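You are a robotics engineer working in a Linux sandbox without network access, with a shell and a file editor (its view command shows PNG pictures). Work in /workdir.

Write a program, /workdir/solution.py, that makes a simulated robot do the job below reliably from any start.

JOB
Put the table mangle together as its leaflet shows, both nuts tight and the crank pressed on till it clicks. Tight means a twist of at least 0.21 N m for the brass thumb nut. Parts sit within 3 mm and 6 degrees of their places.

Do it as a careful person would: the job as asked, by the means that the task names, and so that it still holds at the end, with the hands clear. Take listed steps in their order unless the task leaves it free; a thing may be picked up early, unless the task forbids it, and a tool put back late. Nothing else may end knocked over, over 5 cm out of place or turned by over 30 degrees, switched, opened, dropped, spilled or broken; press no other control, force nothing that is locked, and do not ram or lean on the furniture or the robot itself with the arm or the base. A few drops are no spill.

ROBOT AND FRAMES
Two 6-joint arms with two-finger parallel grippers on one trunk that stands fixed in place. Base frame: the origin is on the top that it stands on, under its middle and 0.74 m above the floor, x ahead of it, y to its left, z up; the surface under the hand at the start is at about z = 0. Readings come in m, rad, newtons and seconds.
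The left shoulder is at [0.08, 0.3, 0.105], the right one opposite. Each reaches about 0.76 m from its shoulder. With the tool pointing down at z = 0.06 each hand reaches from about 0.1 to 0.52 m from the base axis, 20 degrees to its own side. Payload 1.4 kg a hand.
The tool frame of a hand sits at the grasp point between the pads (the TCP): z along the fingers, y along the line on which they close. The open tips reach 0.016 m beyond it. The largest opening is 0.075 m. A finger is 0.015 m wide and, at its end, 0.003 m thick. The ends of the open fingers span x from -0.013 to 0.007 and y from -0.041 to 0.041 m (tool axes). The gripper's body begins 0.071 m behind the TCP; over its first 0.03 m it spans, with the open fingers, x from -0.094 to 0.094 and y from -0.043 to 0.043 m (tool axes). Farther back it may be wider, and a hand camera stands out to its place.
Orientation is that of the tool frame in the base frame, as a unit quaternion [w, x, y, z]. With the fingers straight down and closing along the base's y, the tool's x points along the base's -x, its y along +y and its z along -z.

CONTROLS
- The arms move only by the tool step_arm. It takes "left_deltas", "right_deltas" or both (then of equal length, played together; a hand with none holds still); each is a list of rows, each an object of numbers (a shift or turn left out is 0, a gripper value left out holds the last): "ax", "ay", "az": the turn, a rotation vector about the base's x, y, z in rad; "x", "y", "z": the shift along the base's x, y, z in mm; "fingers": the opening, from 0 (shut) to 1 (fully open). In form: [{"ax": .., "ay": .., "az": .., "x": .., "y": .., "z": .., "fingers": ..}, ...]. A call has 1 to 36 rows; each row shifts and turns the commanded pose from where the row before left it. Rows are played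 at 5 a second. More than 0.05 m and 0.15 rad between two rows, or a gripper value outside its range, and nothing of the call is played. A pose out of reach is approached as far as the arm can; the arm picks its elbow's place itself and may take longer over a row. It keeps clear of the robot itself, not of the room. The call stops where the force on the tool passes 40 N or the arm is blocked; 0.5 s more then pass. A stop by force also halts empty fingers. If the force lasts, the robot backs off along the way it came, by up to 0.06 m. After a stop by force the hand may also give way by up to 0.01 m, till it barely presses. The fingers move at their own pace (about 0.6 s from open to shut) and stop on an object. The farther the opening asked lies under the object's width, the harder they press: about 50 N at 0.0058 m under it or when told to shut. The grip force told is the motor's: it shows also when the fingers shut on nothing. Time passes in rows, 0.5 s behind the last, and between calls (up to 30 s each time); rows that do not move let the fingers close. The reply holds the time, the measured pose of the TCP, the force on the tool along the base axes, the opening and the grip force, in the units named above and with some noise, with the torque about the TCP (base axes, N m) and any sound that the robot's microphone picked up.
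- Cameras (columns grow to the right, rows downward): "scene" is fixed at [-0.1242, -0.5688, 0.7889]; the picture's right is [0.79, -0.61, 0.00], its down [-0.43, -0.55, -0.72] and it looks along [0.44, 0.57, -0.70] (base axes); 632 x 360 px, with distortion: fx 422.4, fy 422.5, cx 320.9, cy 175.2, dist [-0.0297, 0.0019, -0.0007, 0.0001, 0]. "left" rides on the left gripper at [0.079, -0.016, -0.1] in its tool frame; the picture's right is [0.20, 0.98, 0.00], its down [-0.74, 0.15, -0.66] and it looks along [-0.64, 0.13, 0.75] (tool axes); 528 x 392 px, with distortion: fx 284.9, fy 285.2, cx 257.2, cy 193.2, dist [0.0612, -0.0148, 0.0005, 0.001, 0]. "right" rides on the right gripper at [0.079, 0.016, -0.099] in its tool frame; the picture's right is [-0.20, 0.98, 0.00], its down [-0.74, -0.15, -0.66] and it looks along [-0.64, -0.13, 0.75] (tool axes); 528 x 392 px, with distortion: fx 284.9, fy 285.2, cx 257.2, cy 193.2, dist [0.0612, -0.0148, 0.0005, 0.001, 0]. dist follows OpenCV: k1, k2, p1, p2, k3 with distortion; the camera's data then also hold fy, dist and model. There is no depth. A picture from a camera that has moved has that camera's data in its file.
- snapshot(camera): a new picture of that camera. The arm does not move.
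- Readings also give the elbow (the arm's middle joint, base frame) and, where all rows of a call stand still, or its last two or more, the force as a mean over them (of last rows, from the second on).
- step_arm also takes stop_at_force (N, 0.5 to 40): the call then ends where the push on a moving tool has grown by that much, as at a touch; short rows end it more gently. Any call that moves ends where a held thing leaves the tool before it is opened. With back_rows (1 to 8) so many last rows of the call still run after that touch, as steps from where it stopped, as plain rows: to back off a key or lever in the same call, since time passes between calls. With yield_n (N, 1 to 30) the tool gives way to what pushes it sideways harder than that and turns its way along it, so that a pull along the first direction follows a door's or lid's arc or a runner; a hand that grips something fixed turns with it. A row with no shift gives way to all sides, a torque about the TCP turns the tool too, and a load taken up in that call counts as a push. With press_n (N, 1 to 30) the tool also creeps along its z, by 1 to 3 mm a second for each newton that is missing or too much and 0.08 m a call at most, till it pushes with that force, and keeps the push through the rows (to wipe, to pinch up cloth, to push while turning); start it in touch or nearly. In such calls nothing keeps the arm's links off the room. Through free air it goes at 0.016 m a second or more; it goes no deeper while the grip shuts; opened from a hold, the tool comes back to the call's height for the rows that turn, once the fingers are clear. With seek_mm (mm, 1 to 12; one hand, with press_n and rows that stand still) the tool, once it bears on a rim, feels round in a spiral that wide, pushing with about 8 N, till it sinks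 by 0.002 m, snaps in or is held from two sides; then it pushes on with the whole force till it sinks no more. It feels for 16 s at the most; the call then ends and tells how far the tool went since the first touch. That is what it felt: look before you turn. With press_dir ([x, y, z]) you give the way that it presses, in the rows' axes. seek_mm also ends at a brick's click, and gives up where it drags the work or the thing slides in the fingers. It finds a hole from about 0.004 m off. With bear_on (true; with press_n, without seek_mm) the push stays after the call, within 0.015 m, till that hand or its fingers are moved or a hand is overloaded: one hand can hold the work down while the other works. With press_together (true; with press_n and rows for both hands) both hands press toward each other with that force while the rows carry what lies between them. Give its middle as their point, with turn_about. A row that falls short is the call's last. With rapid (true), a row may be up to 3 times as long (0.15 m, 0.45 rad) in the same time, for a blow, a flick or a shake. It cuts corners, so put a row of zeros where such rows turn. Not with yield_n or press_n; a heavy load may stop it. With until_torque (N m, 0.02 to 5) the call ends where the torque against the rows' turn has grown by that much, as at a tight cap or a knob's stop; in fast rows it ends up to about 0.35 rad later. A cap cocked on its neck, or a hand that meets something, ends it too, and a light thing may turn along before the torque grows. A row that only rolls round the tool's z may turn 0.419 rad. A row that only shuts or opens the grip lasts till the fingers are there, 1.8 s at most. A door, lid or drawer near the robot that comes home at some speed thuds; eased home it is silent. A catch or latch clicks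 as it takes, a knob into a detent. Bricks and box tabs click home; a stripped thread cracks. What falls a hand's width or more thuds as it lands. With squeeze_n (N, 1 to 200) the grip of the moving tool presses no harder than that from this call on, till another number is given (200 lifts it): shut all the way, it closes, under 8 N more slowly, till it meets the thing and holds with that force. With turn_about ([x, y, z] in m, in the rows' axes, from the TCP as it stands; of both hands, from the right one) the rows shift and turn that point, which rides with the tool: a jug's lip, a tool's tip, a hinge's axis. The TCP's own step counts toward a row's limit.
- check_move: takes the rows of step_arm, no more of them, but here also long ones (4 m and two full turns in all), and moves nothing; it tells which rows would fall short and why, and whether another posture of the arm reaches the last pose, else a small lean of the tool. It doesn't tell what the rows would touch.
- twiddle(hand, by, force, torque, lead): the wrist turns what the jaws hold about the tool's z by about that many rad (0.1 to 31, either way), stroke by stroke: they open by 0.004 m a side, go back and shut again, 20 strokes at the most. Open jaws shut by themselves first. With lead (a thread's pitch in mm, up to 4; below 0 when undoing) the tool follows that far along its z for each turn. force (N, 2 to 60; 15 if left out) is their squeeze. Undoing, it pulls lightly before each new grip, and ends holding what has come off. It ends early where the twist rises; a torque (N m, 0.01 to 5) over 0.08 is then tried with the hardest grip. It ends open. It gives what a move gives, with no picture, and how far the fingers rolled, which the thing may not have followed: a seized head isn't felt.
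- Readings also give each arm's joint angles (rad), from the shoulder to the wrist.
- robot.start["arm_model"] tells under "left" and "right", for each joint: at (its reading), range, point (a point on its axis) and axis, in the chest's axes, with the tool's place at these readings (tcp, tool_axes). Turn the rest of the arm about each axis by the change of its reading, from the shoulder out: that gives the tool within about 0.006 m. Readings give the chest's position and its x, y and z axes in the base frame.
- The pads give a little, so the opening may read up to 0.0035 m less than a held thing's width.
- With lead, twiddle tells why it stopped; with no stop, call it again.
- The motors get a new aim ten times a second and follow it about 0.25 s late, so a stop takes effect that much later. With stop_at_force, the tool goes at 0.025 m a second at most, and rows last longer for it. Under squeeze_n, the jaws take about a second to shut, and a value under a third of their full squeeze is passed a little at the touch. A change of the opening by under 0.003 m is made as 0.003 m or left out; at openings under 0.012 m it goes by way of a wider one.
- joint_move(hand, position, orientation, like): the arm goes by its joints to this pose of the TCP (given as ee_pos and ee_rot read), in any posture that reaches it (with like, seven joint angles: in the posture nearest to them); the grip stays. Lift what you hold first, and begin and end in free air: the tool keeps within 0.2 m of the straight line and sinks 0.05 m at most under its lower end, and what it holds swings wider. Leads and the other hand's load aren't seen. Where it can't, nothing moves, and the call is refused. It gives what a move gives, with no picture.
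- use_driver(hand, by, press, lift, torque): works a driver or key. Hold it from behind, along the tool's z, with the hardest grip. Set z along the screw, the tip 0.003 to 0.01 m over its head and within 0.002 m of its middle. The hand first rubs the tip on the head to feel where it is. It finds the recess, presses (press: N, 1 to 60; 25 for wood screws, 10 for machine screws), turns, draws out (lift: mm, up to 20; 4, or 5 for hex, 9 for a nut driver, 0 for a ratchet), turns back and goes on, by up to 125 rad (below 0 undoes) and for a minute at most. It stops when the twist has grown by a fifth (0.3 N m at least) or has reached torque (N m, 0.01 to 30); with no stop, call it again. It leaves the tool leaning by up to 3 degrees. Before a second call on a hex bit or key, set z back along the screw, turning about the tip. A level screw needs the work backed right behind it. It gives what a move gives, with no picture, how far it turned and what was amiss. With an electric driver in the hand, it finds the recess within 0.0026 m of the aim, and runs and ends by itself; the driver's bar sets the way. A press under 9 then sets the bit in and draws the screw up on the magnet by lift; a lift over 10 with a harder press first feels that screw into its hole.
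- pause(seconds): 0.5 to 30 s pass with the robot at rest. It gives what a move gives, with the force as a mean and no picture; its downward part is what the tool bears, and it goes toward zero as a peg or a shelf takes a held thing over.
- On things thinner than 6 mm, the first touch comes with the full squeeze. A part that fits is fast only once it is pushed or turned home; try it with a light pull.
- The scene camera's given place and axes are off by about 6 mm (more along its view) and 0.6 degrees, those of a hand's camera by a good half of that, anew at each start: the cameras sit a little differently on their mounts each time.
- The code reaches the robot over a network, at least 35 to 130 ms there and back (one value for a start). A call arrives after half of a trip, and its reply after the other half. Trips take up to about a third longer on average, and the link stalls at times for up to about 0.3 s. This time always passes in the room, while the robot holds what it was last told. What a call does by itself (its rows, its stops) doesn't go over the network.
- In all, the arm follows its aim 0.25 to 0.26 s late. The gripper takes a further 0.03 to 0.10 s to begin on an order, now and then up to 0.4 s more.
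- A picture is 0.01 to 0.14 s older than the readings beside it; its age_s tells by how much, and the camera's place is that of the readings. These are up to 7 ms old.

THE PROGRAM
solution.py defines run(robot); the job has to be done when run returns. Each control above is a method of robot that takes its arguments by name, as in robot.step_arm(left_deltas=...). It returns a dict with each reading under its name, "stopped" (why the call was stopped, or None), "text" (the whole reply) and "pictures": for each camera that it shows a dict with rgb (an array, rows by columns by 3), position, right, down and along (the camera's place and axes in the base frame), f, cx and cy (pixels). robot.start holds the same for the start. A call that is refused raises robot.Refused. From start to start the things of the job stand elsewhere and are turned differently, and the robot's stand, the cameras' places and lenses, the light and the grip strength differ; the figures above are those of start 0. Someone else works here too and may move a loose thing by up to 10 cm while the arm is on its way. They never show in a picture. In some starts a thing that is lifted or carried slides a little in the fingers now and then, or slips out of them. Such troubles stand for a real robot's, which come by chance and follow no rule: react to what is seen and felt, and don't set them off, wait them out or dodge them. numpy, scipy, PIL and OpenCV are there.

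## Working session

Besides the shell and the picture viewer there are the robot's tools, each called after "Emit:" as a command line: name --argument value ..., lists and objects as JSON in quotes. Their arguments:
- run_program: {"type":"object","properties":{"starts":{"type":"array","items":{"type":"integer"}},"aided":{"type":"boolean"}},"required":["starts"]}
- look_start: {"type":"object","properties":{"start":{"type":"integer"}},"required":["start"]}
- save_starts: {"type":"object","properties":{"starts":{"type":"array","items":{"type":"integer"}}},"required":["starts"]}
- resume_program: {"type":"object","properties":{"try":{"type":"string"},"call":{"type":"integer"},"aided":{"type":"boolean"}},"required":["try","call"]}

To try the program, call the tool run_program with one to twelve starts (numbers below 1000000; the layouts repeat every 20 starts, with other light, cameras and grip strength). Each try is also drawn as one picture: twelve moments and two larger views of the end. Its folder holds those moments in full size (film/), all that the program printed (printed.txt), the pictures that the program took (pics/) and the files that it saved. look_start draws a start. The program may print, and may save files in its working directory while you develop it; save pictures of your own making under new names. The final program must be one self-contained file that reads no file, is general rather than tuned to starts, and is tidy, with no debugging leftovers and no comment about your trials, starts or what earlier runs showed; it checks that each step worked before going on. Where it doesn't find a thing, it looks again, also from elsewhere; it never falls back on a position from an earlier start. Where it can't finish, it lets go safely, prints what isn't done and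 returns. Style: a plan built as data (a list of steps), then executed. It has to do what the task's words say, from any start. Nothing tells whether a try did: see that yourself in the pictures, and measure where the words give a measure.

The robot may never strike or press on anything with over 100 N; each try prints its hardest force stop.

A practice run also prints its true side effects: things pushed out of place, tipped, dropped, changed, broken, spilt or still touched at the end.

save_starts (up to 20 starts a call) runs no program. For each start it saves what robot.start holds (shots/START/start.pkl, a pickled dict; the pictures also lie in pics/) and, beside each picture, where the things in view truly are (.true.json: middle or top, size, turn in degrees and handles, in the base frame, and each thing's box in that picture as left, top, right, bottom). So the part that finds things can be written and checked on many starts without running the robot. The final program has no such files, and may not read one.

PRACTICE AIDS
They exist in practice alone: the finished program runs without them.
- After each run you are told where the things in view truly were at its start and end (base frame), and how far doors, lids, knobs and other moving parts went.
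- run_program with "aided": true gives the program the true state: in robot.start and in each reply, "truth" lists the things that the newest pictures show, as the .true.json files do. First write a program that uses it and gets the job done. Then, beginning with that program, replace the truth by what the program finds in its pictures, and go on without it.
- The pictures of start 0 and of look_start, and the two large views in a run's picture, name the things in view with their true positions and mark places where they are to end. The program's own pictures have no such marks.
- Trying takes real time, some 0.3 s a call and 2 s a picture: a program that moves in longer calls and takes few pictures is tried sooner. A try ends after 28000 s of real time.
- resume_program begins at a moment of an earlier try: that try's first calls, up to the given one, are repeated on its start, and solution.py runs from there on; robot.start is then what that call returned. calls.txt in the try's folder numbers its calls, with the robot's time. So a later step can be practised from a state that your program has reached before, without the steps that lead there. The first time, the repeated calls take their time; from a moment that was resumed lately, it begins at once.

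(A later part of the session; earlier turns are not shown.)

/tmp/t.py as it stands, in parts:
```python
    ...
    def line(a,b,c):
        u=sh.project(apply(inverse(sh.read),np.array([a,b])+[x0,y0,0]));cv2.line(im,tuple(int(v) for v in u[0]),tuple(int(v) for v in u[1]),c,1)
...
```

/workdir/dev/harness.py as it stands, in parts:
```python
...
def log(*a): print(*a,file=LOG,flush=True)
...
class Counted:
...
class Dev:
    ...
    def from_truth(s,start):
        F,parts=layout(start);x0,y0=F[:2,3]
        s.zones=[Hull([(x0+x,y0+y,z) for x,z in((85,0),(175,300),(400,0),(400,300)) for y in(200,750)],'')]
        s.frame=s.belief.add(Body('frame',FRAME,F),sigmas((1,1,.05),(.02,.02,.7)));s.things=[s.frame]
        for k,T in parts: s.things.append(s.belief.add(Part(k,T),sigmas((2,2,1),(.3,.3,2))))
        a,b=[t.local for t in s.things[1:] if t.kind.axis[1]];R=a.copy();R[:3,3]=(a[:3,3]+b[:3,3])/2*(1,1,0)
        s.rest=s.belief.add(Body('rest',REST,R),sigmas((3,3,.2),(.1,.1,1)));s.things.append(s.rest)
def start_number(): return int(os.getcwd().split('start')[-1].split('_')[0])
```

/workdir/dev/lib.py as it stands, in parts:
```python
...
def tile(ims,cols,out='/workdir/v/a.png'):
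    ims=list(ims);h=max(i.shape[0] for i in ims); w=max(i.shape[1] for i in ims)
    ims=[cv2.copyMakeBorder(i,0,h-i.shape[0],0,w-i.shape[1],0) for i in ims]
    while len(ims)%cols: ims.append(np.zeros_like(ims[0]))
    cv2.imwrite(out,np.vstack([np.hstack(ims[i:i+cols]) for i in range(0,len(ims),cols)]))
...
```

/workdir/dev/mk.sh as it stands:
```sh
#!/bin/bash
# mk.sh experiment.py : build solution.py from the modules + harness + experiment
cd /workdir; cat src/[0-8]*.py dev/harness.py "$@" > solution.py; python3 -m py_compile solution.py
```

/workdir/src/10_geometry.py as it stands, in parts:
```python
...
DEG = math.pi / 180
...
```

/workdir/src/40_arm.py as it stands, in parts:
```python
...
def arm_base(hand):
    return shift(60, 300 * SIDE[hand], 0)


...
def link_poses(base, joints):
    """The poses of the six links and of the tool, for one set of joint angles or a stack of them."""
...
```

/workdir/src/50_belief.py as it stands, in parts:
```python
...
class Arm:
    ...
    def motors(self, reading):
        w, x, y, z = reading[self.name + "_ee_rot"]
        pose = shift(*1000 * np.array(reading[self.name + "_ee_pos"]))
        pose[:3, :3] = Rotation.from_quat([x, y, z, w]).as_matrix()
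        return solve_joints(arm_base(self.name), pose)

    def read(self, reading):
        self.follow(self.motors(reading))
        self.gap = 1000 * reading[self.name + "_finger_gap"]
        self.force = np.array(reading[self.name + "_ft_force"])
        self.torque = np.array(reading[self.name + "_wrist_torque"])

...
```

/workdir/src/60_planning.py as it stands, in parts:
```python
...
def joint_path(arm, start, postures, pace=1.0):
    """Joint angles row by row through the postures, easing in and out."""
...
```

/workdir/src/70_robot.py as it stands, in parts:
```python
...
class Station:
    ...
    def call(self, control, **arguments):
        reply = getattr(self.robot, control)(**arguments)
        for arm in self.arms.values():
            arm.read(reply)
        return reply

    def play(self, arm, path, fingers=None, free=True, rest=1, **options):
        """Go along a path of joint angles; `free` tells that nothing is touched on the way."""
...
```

```bash
cd /workdir; cut -c1-230 runs/008_start0/log.txt | tail -90; ls start0/pics
```

```text
    #42 r frame sup 0.57 n 1000 fit [ 0.5 -3.3 -0.7] [-0.1  0.9  0.3] d 308
      play #43 r 23 off [-0.9 -1.2 -2.8] dq [-0.08  0.13  0.12  0.37  0.23 -0.3 ] push [ 1  1  1 -1 -1 -1] c [-0.15 -0.06  0.12 -0.23 -0.05  0.13] w [0.33 0.28 0.22 0.13 0.21 0.13] F [ 0.4 -0.3  1.6]
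      play #44 r 1 off [ 0.3 -0.8  0.3] dq [-0.03 -0.18  0.21 -0.39  0.23  0.31] push [ 1 -1 -1 -1 -1  1] c [-0.13  0.03  0.02  0.01 -0.2  -0.03] w [0.33 0.19 0.31 0.09 0.24 0.  ] F [0.7 1.  1.7]
    #45 r frame sup 0.59 n 654 fit [ 1.7 -1.5 -1.4] [-0.3 -0.6 -0.1] d 321
      play #47 r 43 off [-1.2 -0.7  0.7] dq [-0.07 -0.34  0.39  0.    0.02 -0.16] push [1 1 1 1 1 1] c [-0.07  0.36 -0.34 -0.01 -0.17  0.08] w [0.34 0.21 0.29 0.08 0.24 0.01] F [ 3.9 -0.7  1.3]
    #48 r frame sup 0.49 n 1055 fit [0.2 2.8 1.9] [ 0.5  0.1 -0.2] d 359
      play #49 r 21 off [-2.3  1.4  0.8] dq [ 0.31 -0.    0.37 -1.07 -0.17  0.61] push [ 1  1  1 -1 -1 -1] c [-0.33  0.36 -0.69  0.85 -0.17 -0.41] w [0.32 0.21 0.27 0.   0.24 0.08] F [ 0.9 -0.5  2.2]
      play #50 r 1 off [ 3.3 -1.2 -0.6] dq [-0.28  0.54 -0.49  0.07  0.06 -0.06] push [-1  1 -1  1  1 -1] c [-0.19  0.36 -0.44  0.81 -0.2  -0.37] w [0.19 0.21 0.05 0.   0.21 0.07] F [-4.   0.3  0.2]
      play #51 r 1 off [ 1.9 -0.3  0. ] dq [-0.07  0.25 -0.36  0.13  0.06 -0.11] push [ 1 -1  1 -1 -1 -1] c [-0.15  0.22 -0.24  0.74 -0.23 -0.37] w [0.21 0.32 0.16 0.04 0.23 0.07] F [ 0.4  0.3 -0.6]
    #52 r frame sup 0.55 n 987 fit [-1.6  0.4 -0. ] [-0.1 -0.2  0.2] d 334
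      play #53 r 26 off [-1.2  0.4 -0.3] dq [-0.09  0.43 -0.86  0.9   0.12 -0.11] push [-1 -1 -1  1  1 -1] c [-0.02 -0.17  0.59 -0.1  -0.42 -0.31] w [0.2  0.34 0.11 0.   0.22 0.07] F [-0.7 -0.9  0.9]
   thing frame [440.5  11.7  -0. ] [0.  0.  3.6]
   thing bearing [ 236. -321.    4.] [  0.   0. -11.]
   thing pressure block [ 295. -297.    4.] [0. 0. 8.]
   thing spring [ 349. -290.    4.] [0. 0. 8.]
   thing bearing [ 223. -271.    4.] [  -0.   -0. -161.]
   thing pressure block [ 305. -368.    4.] [0. 0. 8.]
   thing spring [ 358. -361.    4.] [0. 0. 8.]
   thing wooden roller [212. -27.  32.] [0. 0. 7.]
   thing rubber roller [287.7 -18.1  32. ] [0. 0. 7.]
   thing feed board [326. 315.   4.] [ -0.  -0. -92.]
   thing feed board [323. 235.   4.] [ -0.  -0. -92.]
   thing top beam [330. 407.   4.] [ 0.  0. 88.]
   thing nut [ 400. -283.    4.] [0. 0. 8.]
   thing nut [ 410. -354.    4.] [0. 0. 8.]
   thing crank [ 437.  -275.7   15. ] [0. 0. 8.]
   thing rest [249.8 -22.5   0. ] [0. 0. 7.]
   arm left [ 0.24  0.6  -0.43  1.06  0.37 -5.25] [ 3.   3.1 -0.4] [ 0.1 -0.1  0.1] mount [-4.   2.  -0.2] [-0.2 -0.1  0. ]
   arm right [-0.13  1.06  0.04  0.88 -0.11  0.98] [ 3.6 -1.8  2.2] [-0.2 -0.8 -0. ] mount [ 2.2 -0.6  4.9] [-0.5 -0.1  0. ]
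CHECKPOINT cal call 53 t 134
STEP bR
      play #54 r 17 off [-2.9  1.7 -0.2] dq [-0.08 -0.23  0.41  0.28 -0.64 -0.37] push [ 1  1  1 -1 -1  1] c [ 0.05  0.02  0.23 -0.34  0.14 -0.03] w [0.21 0.37 0.06 0.04 0.14 0.15] F [-0.2  0.   0.5]
      play #55 r 1 off [-2.   1.  -1.3] dq [ 0.08  0.26  0.27  0.14 -0.23 -0.26] push [ 1  1 -1 -1  1  1] c [ 0.   -0.16  0.1  -0.44  0.25  0.14] w [0.21 0.35 0.18 0.05 0.24 0.18] F [-1.3 -0.3 -0.4]
      play #56 r 1 off [-0.5  0.   1. ] dq [ 0.08 -0.54  0.15  0.01  0.16  0.27] push [-1 -1 -1 -1  1  1] c [-0.04  0.12  0.02 -0.44  0.17 -0.02] w [0.24 0.09 0.21 0.05 0.21 0.15] F [-0.5 -1.2 -0.7]
    #57 r bearing sup 0.48 n 191 fit [-2.  -3.5 -1.6] [-1.7  0.8 -0.2] d 185
      play #58 r 3 off [ 0.2 -0.3  1.2] dq [ 0.01 -0.42  0.    0.04  0.12  0.02] push [-1  1  1 -1  1 -1] c [-0.05  0.45  0.02 -0.47  0.08 -0.03] w [0.24 0.15 0.21 0.05 0.2  0.16] F [ 1.  -0.1 -0.4]
    #59 r bearing sup 0.54 n 191 fit [ 0.2 -1.2 -1.8] [-2.2  1.  -0.8] d 169
      play #60 r 3 off [-0.2  0.  -0.3] dq [ 0.11  0.19 -0.04  0.05  0.15  0.16] push [ 1  1  1 -1  1  1] c [-0.14  0.29  0.06 -0.51 -0.03 -0.15] w [0.22 0.14 0.21 0.06 0.19 0.12] F [ 1.4 -1.2  0.8]
    #61 r bearing sup 0.51 n 191 fit [ 0.3 -0.1 -0.7] [-2.   1.1 -0.6] d 150
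      play #62 r 1 off [ 0.2 -0.3  0.6] dq [-0.01 -0.03 -0.13  0.15  0.03 -0.24] push [-1  1  1 -1  1  1] c [-0.13  0.31  0.15 -0.61 -0.03  0.01] w [0.22 0.14 0.23 0.07 0.19 0.15] F [0.1 0.2 0.9]
      play #63 r 1 off [-0.5 -0.2 -0.5] dq [-0.01 -0.06  0.18 -0.13  0.03 -0.11] push [-1  1  1 -1  1  1] c [-0.13  0.35  0.04 -0.53 -0.03  0.08] w [0.22 0.15 0.21 0.06 0.19 0.16] F [ 1.3 -0.3  0.8]
      play #64 r 1 off [ 0.  -0.4 -0.5] dq [-0.14  0.18 -0.02 -0.05 -0.04 -0.09] push [-1  1 -1  1  1  1] c [-0.13  0.24  0.05 -0.5  -0.03  0.13] w [0.22 0.13 0.2  0.08 0.19 0.18] F [-1.5  0.1 -1.3]
      play #66 r 9 off [ 2.1 -0.4 -2.5] dq [-0.    0.3   0.19 -0.83  0.12  0.31] push [-1 -1 -1  1  1  1] c [-0.13  0.   -0.11  0.24 -0.03  0.13] w [0.22 0.18 0.21 0.14 0.19 0.18] F [-2.5  0.3 -2.1]
    #67 r bearing sup 0.36 n 125 fit [-0.9 -0.5  0.2] [0.6 1.  0.3] d 147
      play #69 r 61 off [-2.3 -2.6 -4.5] dq [-0.08  0.73 -0.41  1.03 -0.25  0.35] push [ 1  1  1  1 -1  1] c [-0.07 -0.65  0.27 -0.73  0.24 -0.2 ] w [0.22 0.11 0.24 0.09 0.17 0.16] F [-1.3 -1.6 -1.2]
      play #70 r 1 off [-0.8  1.4  1. ] dq [ 0.21 -0.03 -0.16  0.04  0.08  0.17] push [ 1 -1  1 -1  1 -1] c [-0.22 -0.63  0.38 -0.75  0.2  -0.28] w [0.2  0.1  0.26 0.11 0.13 0.23] F [6.6 6.8 1.8]
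    #71 r frame sup 0.49 n 395 fit [ 0.3 -1.1  0.5] [-0.  -0.1 -0. ] d 197
    #71 r bearing sup 0.27 n 123 fit [-0.1 -0.1  0.1] [-0.   0.1 -0.1] d 147
      play #72 r 5 off [0.4 0.4 0.4] dq [-0.02 -0.36  0.57 -0.52 -0.03 -0.49] push [-1  1  1 -1 -1 -1] c [-0.22 -0.33 -0.13 -0.27  0.25 -0.28] w [0.2  0.14 0.22 0.07 0.13 0.23] F [ 0.5  0.6 -0.9]
      play #73 r 1 off [0.3 0.2 2.4] dq [-0.03 -0.36  0.1  -0.04 -0.03 -0.34] push [ 1  1 -1  1 -1  1] c [-0.21 -0.1  -0.18 -0.25  0.25  0.01] w [0.21 0.18 0.27 0.08 0.13 0.27] F [-0.1 -0.4 -1.3]
      play #74 r 1 off [0.4 0.9 2.2] dq [-0.03 -0.17 -0.22  0.06 -0.17 -0.17] push [ 1  1 -1  1 -1  1] c [-0.19  0.01 -0.06 -0.28  0.25  0.11] w [0.22 0.2  0.23 0.07 0.13 0.29] F [-1.  -2.  -1.2]
      play #75 r 1 off [ 0.4  0.1 -2. ] dq [-0.03  0.51 -0.49  0.22 -0.02  0.16] push [ 1  1  1 -1  1  1] c [-0.18 -0.3   0.2  -0.4   0.26  0.02] w [0.22 0.14 0.39 0.14 0.13 0.27] F [ 0.6 -0.1  0.1]
      play #76 r 1 off [-0.2 -0.5 -3. ] dq [-0.02  0.57 -0.38  0.31 -0.02  0.14] push [ 1 -1  1 -1  1 -1] c [-0.16 -0.61  0.42 -0.59  0.26 -0.06] w [0.22 0.37 0.45 0.19 0.13 0.33] F [ 0.9  1.6 -0.4]
      play #77 r 2 off [-0.1 -0.4 -1.7] dq [-0.02  0.21 -0.01  0.04 -0.01 -0.09] push [ 1 -1  1 -1  1 -1] c [-0.16 -0.61  0.42 -0.59  0.26 -0.06] w [0.22 0.37 0.45 0.19 0.13 0.33] F [ 2.4  1.  -0.5]
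      play #79 r 6 off [2.9 1.1 3.6] dq [-0.08 -0.82  0.77 -1.18  0.27 -0.46] push [-1  1 -1  1  1 -1] c [-0.1   0.11 -0.25  0.46  0.26 -0.06] w [0.21 0.44 0.52 0.31 0.13 0.33] F [-1.6 -1.4 -0.7]
    #80 r frame sup 0.50 n 395 fit [ 0.2 -1.5 -0.6] [-0.2  0.  -0.1] d 200
    #80 r bearing sup 0.29 n 160 fit [-1.7  0.4 -0.7] [-0.4  0.2 -0.5] d 185
      play #81 r 32 off [ 3.6 -0.4  1.3] dq [-0.22  0.63 -1.35  0.45  0.31 -0.12] push [-1  1 -1 -1  1  1] c [ 0.03 -0.45  1.05  0.12  0.07  0.05] w [0.21 0.41 0.46 0.34 0.12 0.34] F [-7.  -7.6 -3.1]
      play #82 r 1 off [-1.5 -2.9 -2.1] dq [-0.06 -0.15  0.72  0.17  0.19  0.17] push [ 1 -1  1 -1 -1  1] c [ 0.06 -0.37  0.67 -0.01 -0.03 -0.08] w [0.23 0.35 0.14 0.35 0.21 0.32] F [5.3 6.1 2.4]
      play #83 r 1 off [-1.6 -1.3 -1.7] dq [-0.04 -0.07  0.45  0.06 -0.21 -0.26] push [ 1  1 -1 -1 -1 -1] c [ 0.08 -0.33  0.41 -0.05  0.1   0.06] w [0.24 0.37 0.28 0.36 0.17 0.2 ] F [-1.4 -2.  -0.4]
    #84 r frame sup 0.44 n 413 fit [-0.7  0.2 -0.7] [-0.1  0.   0.1] d 174
    #84 r bearing sup 0.24 n 164 fit [-2.   0.6 -0.2] [ 0.4  0.2 -1.2] d 163
Traceback (most recent call last):
  File "solution.py", line 1536, in run
    hold=j.bring(part,seat);j.insert(hold.arm,seat,hold);j.save(name)
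  File "solution.py", line 1462, in bring
    self.pick(part, pick)
    ~~~~~~~~~^^^^^^^^^^^^
  File "solution.py", line 1336, in pick
    raise Trouble(f"the {part.name} is not where it was")
<run_path>.Trouble: the bearing is not where it was

   thing frame [440.8  12.2   0. ] [0.  0.  3.6]
   thing bearing [440.5  11.7  15.6] [  0.   0. 150.]
   thing pressure block [ 295. -297.    4.] [0. 0. 8.]
   thing spring [ 349. -290.    4.] [0. 0. 8.]
   thing bearing [ 223. -271.    4.] [  -0.   -0. -161.]
   thing pressure block [ 305. -368.    4.] [0. 0. 8.]
   thing spring [ 358. -361.    4.] [0. 0. 8.]
   thing wooden roller [212. -27.  32.] [0. 0. 7.]
   thing rubber roller [287.7 -18.1  32. ] [0. 0. 7.]
   thing feed board [326. 315.   4.] [ -0.  -0. -92.]
   thing feed board [323. 235.   4.] [ -0.  -0. -92.]
   thing top beam [330. 407.   4.] [ 0.  0. 88.]
   thing nut [ 400. -283.    4.] [0. 0. 8.]
   thing nut [ 410. -354.    4.] [0. 0. 8.]
   thing crank [ 437.  -275.7   15. ] [0. 0. 8.]
   thing rest [249.8 -22.5   0. ] [0. 0. 7.]
   arm left [ 0.29  0.6  -0.43  1.06  0.37 -5.25] [ 3.   3.2 -0.4] [ 0.1 -0.1  0.1] mount [-4.   2.  -0.2] [-0.2 -0.1  0. ]
   arm right [-0.09  1.05  0.12  0.81 -0.18  0.94] [ 4.4 -1.5  2.5] [-0.2 -0.9 -0. ] mount [ 2.2 -0.6  4.9] [-0.6 -0.1  0.1]
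000_left.json
000_left.png
000_right.json
000_right.png
000_scene.json
000_scene.png
```

View /workdir/start0/pics/000_scene.png

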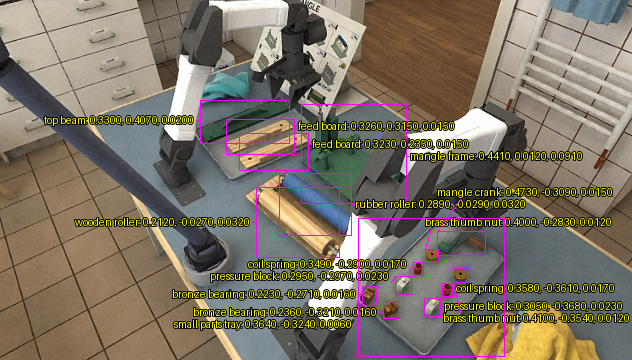

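```bash
cd /workdir; export OMP_NUM_THREADS=1; cat > /tmp/a.py <<'E'
exec(open('/workdir/dev/lib.py').read())
L=[l.split() for l in open('/workdir/runs/008_start0/stiff.txt')]
for hand in ('right',):
    D=np.array([[float(x) for x in l[1:]] for l in L if l[0]==hand]);prev=D[0]
    for d in D:
        c,m=d[:6],d[6:12];Tc=link_poses(arm_base(hand),c)[-1];Tm=link_poses(arm_base(hand),m)[-1]
        print(np.round(m/DEG).astype(int),'dc',np.round((c-prev[:6])/DEG,1),'c-m',(c-m)/DEG,'xyz',np.round(Tc[:3,3]-Tm[:3,3],1),'F',d[12:15]);prev=d
E
python3 /tmp/a.py; head -c 1500 runs/008_start0/calls.txt
```

```text
[ 0 11 73 65  0  0] dc [0. 0. 0. 0. 0. 0.] c-m [-0.11 -0.18  0.17 -0.42 -0.12 -0.04] xyz [ 0.9 -0.4  0.9] F [2.5 0.7 1.7]
[-54 -25  56  78   1   0] dc [-55.  -37.3 -16.7  13.    0.4  -0.6] c-m [-0.17 -0.71  1.23 -0.54 -0.46 -0.16] xyz [ 0.1  0.9 -2. ] F [1.4 0.5 0.8]
[-54 -26  58  77   0   0] dc [-0.1 -0.5  1.8 -0.6 -0.8 -0. ] c-m [-0.55 -0.39  0.74 -0.48 -0.7  -0.3 ] xyz [ 0.  -0.1 -0.8] F [-1.4 -1.  -0.2]
[ 61 -18 163 -37  29 112] dc [ 115.9    8.2  104.9 -115.1   30.3  112.5] c-m [ 0.26  0.13  0.74 -0.87  0.45  0.08] xyz [-1.3 -1.7 -2.5] F [ 0.2 -1.3  1.8]
[ 61 -18 163 -38  30 112] dc [ 0.3  0.1 -0.2 -0.4  0.9 -0.4] c-m [ 0.14  0.11  0.22 -0.33  0.28 -0.17] xyz [-0.4 -0.5 -1. ] F [-0.1 -0.2  0.2]
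[ 66  38  63  78  50 -94] dc [   4.6   56.6 -100.1  116.4   19.8 -206.2] c-m [0.05 0.34 0.44 0.12 0.22 0.04] xyz [-0.4 -0.7 -3.9] F [-0.8 -1.6  0.1]
[   8   -6  130   14  -46 -107] dc [-57.9 -44.   67.2 -63.8 -96.2 -12.2] c-m [ 0.05  0.22  0.34 -0.37 -0.28  0.04] xyz [-0.9  0.9 -2.4] F [ 0.4 -0.3  1.6]
[   8   -6  130   14  -46 -106] dc [ 0.1 -0.7 -0.6 -0.4 -0.2  0.6] c-m [ 0.08 -0.16 -0.3   0.02 -0.48 -0.09] xyz [0.3 1.8 3.6] F [0.7 1.  1.7]
[  6  36  66  78 -60 105] dc [ -2.3  42.5 -64.2  64.  -13.5 211.1] c-m [ 0.14  0.57 -0.05  0.07  0.07  0.13] xyz [ 0.6  1.  -4.2] F [ 3.9 -0.7  1.3]
[  4   5 154 -51 -67  98] dc [  -2.6  -30.9   88.2 -128.    -7.8   -8. ] c-m [-0.14  0.57 -0.42  0.96 -0.39 -0.54] xyz [ 0.8 -0.4 -2.4] F [ 0.9 -0.5  2.2]
[  3   5 153 -50 -67  97] dc [-1.   0.  -0.9  1.   0.7 -0.6] c-m [-0.24  0.02 -0.48  0.78 -0.01 -0.39] xyz [ 2.2 -1.1  0.3] F [-4.   0.3  0.2]
[  3   5 154 -50 -67  97] dc [ 0.7 -0.4  0.6 -0.  -0.5  0. ] c-m [-0.06 -0.1  -0.03  0.68 -0.46 -0.3 ] xyz [-1.5 -0.2 -0.3] F [ 0.4  0.3 -0.6]
[-55 -26  56  77   0  -1] dc [-57.7 -31.8 -96.7 126.8  67.3 -98. ] c-m [-0.09 -0.52  0.49 -0.12 -0.22 -0.34] xyz [-1.1  1.7 -0.4] F [-0.7 -0.9  0.9]
[ -7  -3 122  68  -1   2] dc [47.3 24.2 65.5 -9.7 -1.1  3.5] c-m [ 0.14  0.39  0.29 -0.38  0.02  0.16] xyz [-0.2  0.5 -2.4] F [-0.2  0.   0.5]
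[ -7  -3 122  68  -1   2] dc [ 0.1  0.2 -0.5 -0.3  0.9  0.4] c-m [ 0.06  0.13 -0.09 -0.52  0.48  0.34] xyz [ 2.4 -1.3 -0.8] F [-1.3 -0.3 -0.4]
[ -8  -3 122  68   0   3] dc [-0.5 -0.9 -0.3 -0.1  0.2  0.2] c-m [-0.23  0.04 -0.23 -0.5   0.32  0.01] xyz [ 3.  -2.1  0. ] F [-0.5 -1.2 -0.7]
[ -8  -2 125  63   0   2] dc [-0.7  1.6  3.9 -4.4  0.1 -0.8] c-m [-0.16  0.63  0.23 -0.53  0.25 -0.15] xyz [ 0.1 -1.4 -3.1] F [ 1.  -0.1 -0.4]
[ -8   0 128  58   0   3] dc [ 0.5  2.3  3.  -4.8  0.2  0.8] c-m [-0.06  0.42  0.28 -0.57  0.13 -0.07] xyz [ 0.  -0.6 -2.6] F [ 1.4 -1.2  0.8]
[ -8   0 128  58   0   3] dc [-0.5  0.3  0.4 -0.8 -0.   0.2] c-m [-0.22  0.46  0.41 -0.71  0.12  0.23] xyz [-0.2 -0.8 -3.3] F [0.1 0.2 0.9]
[ -8   0 129  58   0   3] dc [ 0.   0.   0.1 -0.1 -0.   0.2] c-m [-0.28  0.51  0.2  -0.55  0.13  0.23] xyz [ 0.2 -1.1 -2.6] F [ 1.3 -0.3  0.8]
[ -8   1 129  58   0   3] dc [ 0.   0.  -0.5  0.2 -0.   0.1] c-m [-0.08  0.32 -0.15 -0.42  0.22  0.3 ] xyz [ 2.1 -1.  -1. ] F [-1.5  0.1 -1.3]
[ -8  -2 122  66   0   3] dc [-0.2 -3.5 -6.5  9.7  0.   0.2] c-m [-0.29 -0.18 -0.33  0.41  0.06 -0.04] xyz [ 0.  -1.2  2. ] F [-2.5  0.3 -2.1]
[  47   49   45   83    5 -103] dc [  55.5   51.4  -76.    15.9    5.  -106.9] c-m [ 0.02 -0.54  0.52 -0.64  0.09 -0.08] xyz [0.8 0.8 2.3] F [-1.3 -1.6 -1.2]
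[  47   49   46   82    6 -104] dc [ 0.1 -1.   0.4 -1.2  0.6 -0.7] c-m [-0.19 -0.73  0.67 -0.86  0.31 -0.48] xyz [ 2.9 -0.5  3.5] F [6.6 6.8 1.8]
[  47   47   56   73    6 -104] dc [-0.6 -0.8  9.6 -8.5 -0.3 -0.1] c-m [-0.29 -0.18  0.08 -0.32  0.14  0.01] xyz [ 2.7 -1.4  1.4] F [ 0.5  0.6 -0.9]
[  47   47   56   73    6 -104] dc [ 0.4  0.4 -0.5  0.2  0.   0.5] c-m [-0.1   0.16 -0.46 -0.16  0.16  0.25] xyz [2.4 0.6 1.1] F [-0.1 -0.4 -1.3]
[  47   47   56   73    6 -104] dc [ 0.   0.3 -0.1  0.  -0.   0.3] c-m [-0.03  0.25 -0.24 -0.22  0.31  0.41] xyz [ 1.7  0.1 -0.5] F [-1.  -2.  -1.2]
[  47   48   55   74    6 -104] dc [ 0.   0.1  0.6 -0.2  0.3  0.1] c-m [-0.06 -0.31  0.65 -0.57  0.38  0.21] xyz [ 1.  -1.3  0.1] F [ 0.6 -0.1  0.1]
[  47   48   55   74    6 -104] dc [ 0.  -0.6  0.4 -0.2  0.  -0.7] c-m [-0.07 -1.01  0.96 -0.85  0.4  -0.35] xyz [ 1.7 -0.6  4.4] F [ 0.9  1.6 -0.4]
[  47   48   57   72    6 -104] dc [ 0.  -0.5  1.6 -1.6 -0.  -0.1] c-m [-0.05 -1.18  0.88 -0.81  0.4  -0.25] xyz [ 1.8 -0.3  6.2] F [ 2.4  1.  -0.5]
[  47   48   47   82    6 -105] dc [ -0.5   1.6 -11.4  11.4   0.2  -0.3] c-m [-0.18  0.57 -0.79  0.79  0.13  0.11] xyz [ 0.7 -2.1 -1.1] F [-1.6 -1.4 -0.7]
[45 48 46 76 29 72] dc [ -1.8  -0.6   0.1  -7.   22.5 176.6] c-m [-0.05 -0.05  0.61 -0.22  0.17  0.35] xyz [-0.1 -1.3 -2.3] F [-7.  -7.6 -3.1]
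[45 47 48 76 28 72] dc [ 0.6 -1.5  2.2 -0.4 -0.6  0.1] c-m [ 0.16 -0.72  0.79 -0.39 -0.22  0.17] xyz [-1.9  1.   2.1] F [5.3 6.1 2.4]
[45 47 48 75 28 72] dc [ 0.1  0.8 -1.  -0.1 -0.2 -0.8] c-m [ 0.2   0.04  0.08 -0.42 -0.   -0.1 ] xyz [-0.1  2.3 -0.5] F [-1.4 -2.  -0.4]
1 2.4 s step_arm
2 6.3 s step_arm
3 7.3 s step_arm
4 8.2 s step_arm
5 9.6 s step_arm
6 9.7 s snapshot
7 10.9 s step_arm
8 11.0 s snapshot
9 12.2 s step_arm
10 12.3 s snapshot
11 14.8 s step_arm
12 18.6 s step_arm
13 19.5 s step_arm
14 20.9 s step_arm
15 21.0 s snapshot
16 22.3 s step_arm
17 22.3 s snapshot
18 23.6 s step_arm
19 23.6 s snapshot
20 29.6 s step_arm
21 29.6 s snapshot
22 38.1 s step_arm
23 41.8 s step_arm
24 42.8 s step_arm
25 42.9 s snapshot
26 50.9 s step_arm
27 53.0 s step_arm
28 54.0 s step_arm
29 54.1 s snapshot
30 61.8 s step_arm
31 62.8 s step_arm
32 62.8 s snapshot
33 74.2 s step_arm
34 75.8 s step_arm
35 75.8 s snapshot
36 82.8 s step_arm
37 88.7 s step_arm
38 89.7 s step_arm
39 89.7 s snapshot
40 97.9 s step_arm
41 100.5 s step_arm
42 100.6 s snapshot
43 108.3 s step_arm
44 109.3 s step_arm
45 109.4 s snapshot
46 117.6 s step_arm
47 119.8 s step_arm
48 119.8 s snapshot
49 125.4 s step_arm
50 126.4 s step_arm
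51 127.3 s step_arm
52 127.4 s snapshot
53 133.6 s step_arm
54 137.9 s step_arm
55 138.8 s step_arm
56 139.8 s step_arm
57 139.9 s snapshot
58 141.4 s step_arm
59 141.5 s snapshot
60 142.9 s step_arm
61 143.0 s snapshot
62 144.0 s step_arm
63 145.0 s step_arm
64 146.0 s step_arm
65 147.5 s step_arm
66 150.1 s step_arm
67 150.2 s snapshot
68 159.8 s step_arm
69 165.6 s step_arm
70 166.6 s step_arm
71 166.6 s snapshot
72 168.5 s step_arm
73 169.5 s step_arm
74 170.5 s step_arm
75 171.5 s step_arm
76 172.4 s step_arm
77 173.6 s step_arm
78 174.8 s step
```

```bash
cd /workdir; cat > dev/x2.py <<'E'
class J(Dev,Fitter): pass
def run(robot):
    j=J(Counted(robot));j.from_truth(start_number());a=j.arms['right'];out=[]
    print({k:v for k,v in robot.start.items() if k.startswith('right')})
    a.band[:]=0;a.learn_band=lambda *_:None
    j.play(a,joint_path(a,a.joints,[a.joints+[0,-.25,0,-.3,0,0]]))
    for q0 in ([-20,40,50,75,6,-60],[-8,-2,115,66,0,3]):
        q0=np.array(q0)*DEG;j.play(a,joint_path(a,a.joints,[q0]));q=q0.copy()
        for k in range(6):
            for s in [1]*6+[-1]*12+[1]*6:
                q=q+np.eye(6)[k]*s*.2*DEG;j.play(a,[q],rest=0);r=j.robot.last
                out.append((k,q.copy(),a.motors(r),r['right_joint angles'],r['right_ee_pos'],r['right_ee_rot'],r['right_ft_force'],r['right_wrist_torque'],r['clock']))
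    pickle.dump(out,open('steps.pkl','wb'))
E
dev/mk.sh dev/x2.py
```

```text
(no output)
```

Emit:
run_program --starts '[0]'

```text
start 0: the program ran to its end; ended at 233 s after 291 calls; force stops 0; side effects: none; picture: runs/009_start0/film.png
truly, at the start (base frame, m): mangle frame middle [0.441, 0.012, 0.091], turned -87.0 degrees; bronze bearing middle [0.236, -0.321, 0.016], turned -101.0 degrees; pressure block middle [0.295, -0.297, 0.023], turned -82.0 degrees; coil spring middle [0.349, -0.29, 0.017], turned -82.0 degrees; bronze bearing middle [0.223, -0.271, 0.016], turned 109.0 degrees; pressure block middle [0.305, -0.368, 0.023], turned -82.0 degrees; coil spring middle [0.358, -0.361, 0.017], turned -82.0 degrees; wooden roller middle [0.212, -0.027, 0.032], turned 7.0 degrees; rubber roller middle [0.289, -0.029, 0.032], turned 7.0 degrees; feed board middle [0.326, 0.315, 0.015], turned -2.0 degrees; feed board middle [0.323, 0.235, 0.015], turned -2.0 degrees; top beam middle [0.33, 0.407, 0.02], turned -2.0 degrees; brass thumb nut middle [0.4, -0.283, 0.012], turned -82.0 degrees; brass thumb nut middle [0.41, -0.354, 0.012], turned -82.0 degrees; mangle crank middle [0.473, -0.309, 0.015], turned 7.0 degrees; small parts tray middle [0.364, -0.324, 0.006], turned -82.0 degrees
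truly, at the end (base frame, m): mangle frame middle [0.441, 0.012, 0.091], turned -87.0 degrees; bronze bearing middle [0.236, -0.321, 0.016], turned -101.0 degrees; pressure block middle [0.295, -0.297, 0.023], turned -82.0 degrees; coil spring middle [0.349, -0.29, 0.017], turned -82.0 degrees; bronze bearing middle [0.223, -0.271, 0.016], turned 109.0 degrees; pressure block middle [0.305, -0.368, 0.023], turned -82.0 degrees; coil spring middle [0.358, -0.361, 0.017], turned -82.0 degrees; wooden roller middle [0.212, -0.027, 0.032], turned 7.0 degrees; rubber roller middle [0.289, -0.029, 0.032], turned 7.0 degrees; feed board middle [0.326, 0.315, 0.015], turned -2.0 degrees; feed board middle [0.323, 0.235, 0.015], turned -2.0 degrees; top beam middle [0.33, 0.407, 0.02], turned -2.0 degrees; brass thumb nut middle [0.4, -0.283, 0.012], turned -82.0 degrees; brass thumb nut middle [0.41, -0.354, 0.012], turned -82.0 degrees; mangle crank middle [0.473, -0.309, 0.015], turned 7.0 degrees; small parts tray middle [0.364, -0.324, 0.006], turned -82.0 degrees
{'right_ee_pos': [0.3974, -0.2968, 0.1219], 'right_ee_rot': [-0.011, 0.0, 1.0, 0.002], 'right_ft_force': [0.5, 1.0, 0.5], 'right_wrist_torque': [0.0, 0.02, 0.01], 'right_finger_gap': 0.075, 'right_grip_force': 0.1, 'right_joint angles': [0.007, 0.452, 0.0, 1.285, 1.428, 1.567, 0.007], 'right_elbow': [0.1949, -0.299, 0.3429]}
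```

```bash
cd /workdir; export OMP_NUM_THREADS=1; cat > /tmp/a.py <<'E'
exec(open('/workdir/dev/lib.py').read())
O=pickle.load(open('/workdir/runs/009_start0/steps.pkl','rb'))
C=np.array([o[1] for o in O]);M=np.array([o[2] for o in O]);R=np.array([o[3] for o in O])
print(R[0],M[0]);print(R[150],M[150])
A=np.linalg.lstsq(np.c_[R,np.ones(len(R))],M,rcond=None)[0];print(np.round(A,2));print((np.c_[R,np.ones(len(R))]@A-M).std(0)/DEG)
import matplotlib;matplotlib.use('Agg');import matplotlib.pyplot as P
E
python3 /tmp/a.py
```

```text
[-0.35  0.7   0.    0.86  1.31  1.67 -1.04] [-0.35  0.7   0.86  1.31  0.1  -1.05]
[-0.12 -0.03  0.    2.01  1.15  1.57  0.06] [-0.12 -0.03  2.01  1.15  0.    0.06]
[[ 0.99 -0.01  0.03 -0.03  0.02  0.  ]
 [-0.02  1.02 -0.03  0.02 -0.03 -0.03]
 [ 0.    0.    0.    0.    0.   -0.  ]
 [-0.   -0.    0.99  0.    0.    0.  ]
 [ 0.01  0.   -0.06  1.03 -0.01 -0.01]
 [-0.02 -0.02  0.05 -0.03  0.97 -0.04]
 [-0.01  0.02 -0.02  0.02 -0.03  0.97]
 [ 0.02  0.04  0.02  0.01 -1.5   0.07]]
[0.04 0.07 0.1  0.08 0.06 0.06]Traceback (most recent call last):
  File "/tmp/a.py", line 6, in <module>
    import matplotlib;matplotlib.use('Agg');import matplotlib.pyplot as P
    ^^^^^^^^^^^^^^^^^
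ModuleNotFoundError: No module named 'matplotlib'
```

```bash
cd /workdir; export OMP_NUM_THREADS=1; cat > /tmp/a.py <<'E'
exec(open('/workdir/dev/lib.py').read())
O=pickle.load(open('/workdir/runs/009_start0/steps.pkl','rb'))
C=np.array([o[1] for o in O]);M=np.array([o[2] for o in O]);R=np.array([o[3] for o in O])[:,[0,1,3,4,5,6]]-[0,0,0,0,math.pi/2,0]
print((R-M).mean(0)/DEG,(R-M).std(0)/DEG)
ims=[]
for p in range(2):
  for k in range(6):
    im=np.full((300,260,3),255,np.uint8);i0=p*144;base=C[i0+23]
    cv2.line(im,(0,150),(260,150),(200,200,200))
    for A,col in((C,(0,0,0)),(M,(0,0,255)),(R,(255,0,0))):
        v=(A[i0:i0+144,k]-base[k])/DEG
        cv2.polylines(im,[np.c_[np.arange(144)*1.8,150-v*100].astype(np.int32)],False,col)
    ims.append(cv2.copyMakeBorder(im,1,1,1,1,0))
tile(ims,6)
for i in range(24,72): print(i,(C[i]-C[23])[1:4]/DEG,(R[i]-C[23])[1:4]/DEG,O[i][6],O[i][8])
E
python3 /tmp/a.py
```

```text
[-0.01  0.01  0.03 -0.04  0.   -0.01] [0.04 0.07 0.11 0.08 0.06 0.07]
24 [0.2 0.  0. ] [-0.18  0.42 -0.29] [0.4, -0.3, 1.5] 24.6
25 [0.4 0.  0. ] [ 0.11  0.42 -0.17] [5.1, -1.7, 2.8] 25.3
26 [0.6 0.  0. ] [ 0.11  0.48 -0.29] [1.2, 0.6, 0.6] 26.1
27 [0.8 0.  0. ] [ 0.28  0.42 -0.17] [0.7, -0.7, 0.6] 26.9
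28 [1. 0. 0.] [ 0.51  0.59 -0.4 ] [-4.9, 1.6, -2.0] 27.6
29 [1.2 0.  0. ] [ 0.51  0.71 -0.4 ] [0.1, -0.4, -0.2] 28.4
30 [1. 0. 0.] [ 0.51  0.42 -0.17] [-4.3, 1.0, -2.6] 29.2
31 [0.8 0.  0. ] [0.62 0.02 0.11] [-8.8, 2.7, -3.5] 29.9
32 [0.6 0.  0. ] [0.62 0.02 0.  ] [0.6, -0.6, 1.6] 30.7
33 [0.4 0.  0. ] [ 0.62 -0.21  0.29] [-8.0, 1.6, -3.7] 31.6
34 [0.2 0.  0. ] [ 0.11  0.82 -0.52] [3.3, -1.1, 1.4] 32.4
35 [0. 0. 0.] [ 0.22  0.71 -0.29] [-0.8, -1.0, -1.1] 33.1
36 [-0.2  0.   0. ] [-0.01  0.48 -0.11] [2.1, -1.1, 0.2] 33.9
37 [-0.4  0.   0. ] [0.11 0.02 0.17] [-1.5, -0.1, -0.7] 34.7
38 [-0.6  0.   0. ] [-0.52  0.31 -0.11] [4.1, -1.6, 2.1] 35.4
39 [-0.8  0.   0. ] [-0.52  0.31  0.  ] [-2.2, 0.3, -0.8] 36.2
40 [-1.  0.  0.] [-0.58 -0.1   0.17] [4.1, -1.4, 1.3] 37.0
41 [-1.2  0.   0. ] [-0.52 -0.21  0.29] [-0.6, 0.2, -1.4] 37.8
42 [-1.  0.  0.] [-0.58 -0.21  0.17] [3.0, -0.1, 0.7] 38.5
43 [-0.8  0.   0. ] [-0.58  0.31 -0.11] [2.7, -1.8, 1.0] 39.3
44 [-0.6  0.   0. ] [-0.58  0.42 -0.11] [-8.4, 2.8, -5.4] 40.1
45 [-0.4  0.   0. ] [-0.58  0.31 -0.11] [-0.9, 0.9, 1.6] 40.8
46 [-0.2  0.   0. ] [-0.58  0.42 -0.29] [-0.7, 0.2, -0.1] 41.6
47 [0. 0. 0.] [-0.41  0.31  0.  ] [2.5, 0.2, 1.6] 42.6
48 [0.  0.2 0. ] [-0.29  0.88 -0.17] [-8.0, 2.9, -3.6] 43.6
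49 [0.  0.4 0. ] [-0.29  0.99 -0.29] [-1.2, -0.3, 0.4] 44.3
50 [0.  0.6 0. ] [-0.29  1.11 -0.4 ] [1.5, -0.2, 0.4] 45.1
51 [0.  0.8 0. ] [-0.29  0.99  0.  ] [5.0, -1.4, 2.5] 45.9
52 [0. 1. 0.] [-0.41  1.62 -0.4 ] [8.7, -2.6, 3.3] 46.6
53 [0.  1.2 0. ] [-0.29  1.8  -0.4 ] [-0.3, 0.4, -1.2] 47.4
54 [0. 1. 0.] [-0.18  1.51 -0.11] [-8.4, 2.7, -4.2] 48.2
55 [0.  0.8 0. ] [-0.12  0.82  0.  ] [-2.3, 0.3, -1.4] 48.9
56 [0.  0.6 0. ] [-0.12  0.82 -0.11] [-7.7, 2.6, -3.5] 49.9
57 [0.  0.4 0. ] [-0.01  0.08  0.17] [-1.3, -0.6, 0.5] 50.7
58 [0.  0.2 0. ] [0.11 0.08 0.17] [-2.1, 0.0, -2.3] 51.4
59 [0. 0. 0.] [ 0.11  0.19 -0.17] [-6.6, 2.4, -2.4] 52.3
60 [ 0.  -0.2  0. ] [ 0.22 -0.73  0.29] [-7.7, 3.1, -3.2] 53.1
61 [ 0.  -0.4  0. ] [ 0.22 -0.78  0.4 ] [-5.6, 2.6, -2.0] 53.9
62 [ 0.  -0.6  0. ] [ 0.39 -1.59  0.57] [2.3, -0.5, 0.1] 54.6
63 [ 0.  -0.8  0. ] [ 0.39 -1.53  0.52] [-4.2, 2.0, -1.9] 55.4
64 [ 0. -1.  0.] [ 0.28 -0.9   0.  ] [-1.4, 0.3, -0.7] 56.1
65 [ 0.  -1.2  0. ] [ 0.22 -1.59  0.29] [3.5, -1.8, 1.2] 56.9
66 [ 0. -1.  0.] [ 0.22 -1.01  0.  ] [2.9, -2.2, 2.2] 57.8
67 [ 0.  -0.8  0. ] [ 0.22 -0.78  0.  ] [0.3, -0.4, 0.5] 58.6
68 [ 0.  -0.6  0. ] [ 0.22 -0.61 -0.11] [0.6, 0.1, 0.4] 59.3
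69 [ 0.  -0.4  0. ] [ 0.22 -0.61  0.  ] [1.9, -0.4, 0.5] 60.1
70 [ 0.  -0.2  0. ] [ 0.22 -0.32  0.  ] [-7.4, 2.7, -2.7] 60.9
71 [0. 0. 0.] [ 0.22 -0.21 -0.11] [6.6, -2.2, 3.2] 61.6
```

View /workdir/v/a.png

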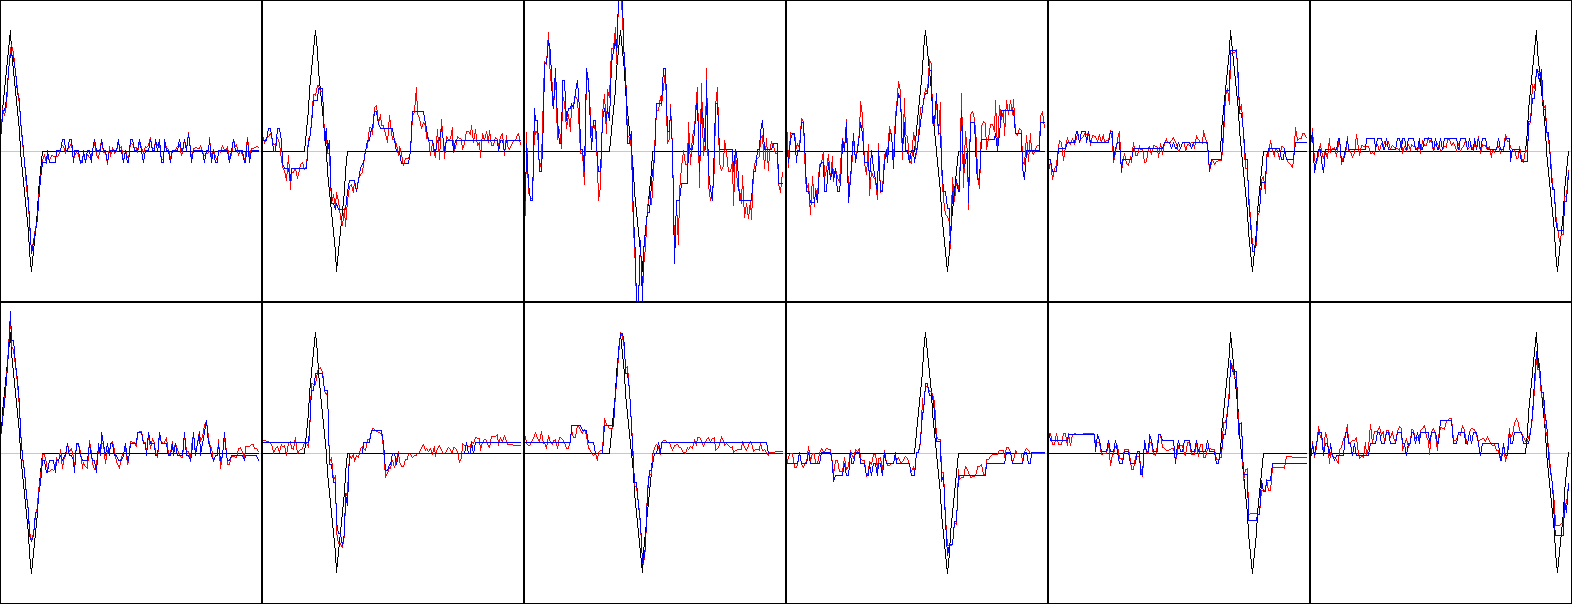

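```bash
cd /workdir; cat > dev/x2.py <<'E'
class J(Dev,Fitter): pass
def run(robot):
    j=J(Counted(robot));j.from_truth(start_number());a=j.arms['right'];out=[]
    a.band[:]=0;a.learn_band=lambda *_:None
    j.play(a,joint_path(a,a.joints,[a.joints+[0,-.25,0,-.3,0,0]]))
    def rec(tag):
        r=j.robot.last;T=link_poses(arm_base('right'),a.command)[-1]
        log(tag,'%.1f'%r['clock'],'dq',(np.array(r['right_joint angles'])[[0,1,3,4,5,6]]-[0,0,0,0,math.pi/2,0]-a.command)/DEG,'xyz',1e3*np.array(r['right_ee_pos'])-T[:3,3],'F',r['right_ft_force'],r['right_wrist_torque'])
    for q0 in ([-20,40,50,75,6,-60],):
        q0=np.array(q0)*DEG;j.play(a,joint_path(a,a.joints,[q0]));rec('go')
        for i in range(12): j.call('pause',seconds=.5);rec('pause')
        for i in range(12): j.call('step_arm',right_deltas=[{}]);rec('zero')
        for i in range(8): j.call('step_arm',right_deltas=[{}]*8);rec('zeros')
        for i in range(8): j.call('step_arm',left_deltas=[{'z':2}]);rec('left')
        for i in range(12): j.call('step_arm',right_deltas=[{'y':.01}]);rec('tiny')
        for i in range(6): j.call('pause',seconds=3);rec('pause3')
E
dev/mk.sh dev/x2.py
```

```text
(no output)
```

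Emit:
run_program --starts '[0]'

```text
start 0: the program ran to its end; ended at 81 s after 60 calls; force stops 0; side effects: none; picture: runs/010_start0/film.png
truly, at the start (base frame, m): mangle frame middle [0.441, 0.012, 0.091], turned -87.0 degrees; bronze bearing middle [0.236, -0.321, 0.016], turned -101.0 degrees; pressure block middle [0.295, -0.297, 0.023], turned -82.0 degrees; coil spring middle [0.349, -0.29, 0.017], turned -82.0 degrees; bronze bearing middle [0.223, -0.271, 0.016], turned 109.0 degrees; pressure block middle [0.305, -0.368, 0.023], turned -82.0 degrees; coil spring middle [0.358, -0.361, 0.017], turned -82.0 degrees; wooden roller middle [0.212, -0.027, 0.032], turned 7.0 degrees; rubber roller middle [0.289, -0.029, 0.032], turned 7.0 degrees; feed board middle [0.326, 0.315, 0.015], turned -2.0 degrees; feed board middle [0.323, 0.235, 0.015], turned -2.0 degrees; top beam middle [0.33, 0.407, 0.02], turned -2.0 degrees; brass thumb nut middle [0.4, -0.283, 0.012], turned -82.0 degrees; brass thumb nut middle [0.41, -0.354, 0.012], turned -82.0 degrees; mangle crank middle [0.473, -0.309, 0.015], turned 7.0 degrees; small parts tray middle [0.364, -0.324, 0.006], turned -82.0 degrees
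truly, at the end (base frame, m): mangle frame middle [0.441, 0.012, 0.091], turned -87.0 degrees; bronze bearing middle [0.236, -0.321, 0.016], turned -101.0 degrees; pressure block middle [0.305, -0.368, 0.023], turned -82.0 degrees; coil spring middle [0.358, -0.361, 0.017], turned -82.0 degrees; wooden roller middle [0.212, -0.027, 0.032], turned 7.0 degrees; rubber roller middle [0.289, -0.029, 0.032], turned 7.0 degrees; feed board middle [0.326, 0.315, 0.015], turned -2.0 degrees; feed board middle [0.323, 0.235, 0.015], turned -2.0 degrees; top beam middle [0.33, 0.407, 0.02], turned -2.0 degrees; brass thumb nut middle [0.41, -0.354, 0.012], turned -82.0 degrees; mangle crank middle [0.473, -0.309, 0.015], turned 7.0 degrees; yellow t-shirt middle [0.383, -0.551, 0.032], its own corners (two of the hem, then the upper outer ends) [[0.304, -0.555, 0.001], [0.376, -0.547, 0.001], [0.432, -0.649, 0.001], [0.328, -0.474, 0.001]], the middle of its top edge [0.467, -0.573, 0.005], 21% lying open; long parts tray middle [0.327, 0.325, 0.006], turned -92.0 degrees; small parts tray middle [0.364, -0.324, 0.006], turned -82.0 degrees; mangle leaflet middle [0.612, 0.472, 0.133], turned -88.0 degrees; teal towel middle [0.355, 0.592, 0.021], its own corners [[0.372, 0.6, 0.003], [0.466, 0.631, 0.014], [0.321, 0.617, 0.037], [0.207, 0.65, 0.003]], 24% lying open
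```

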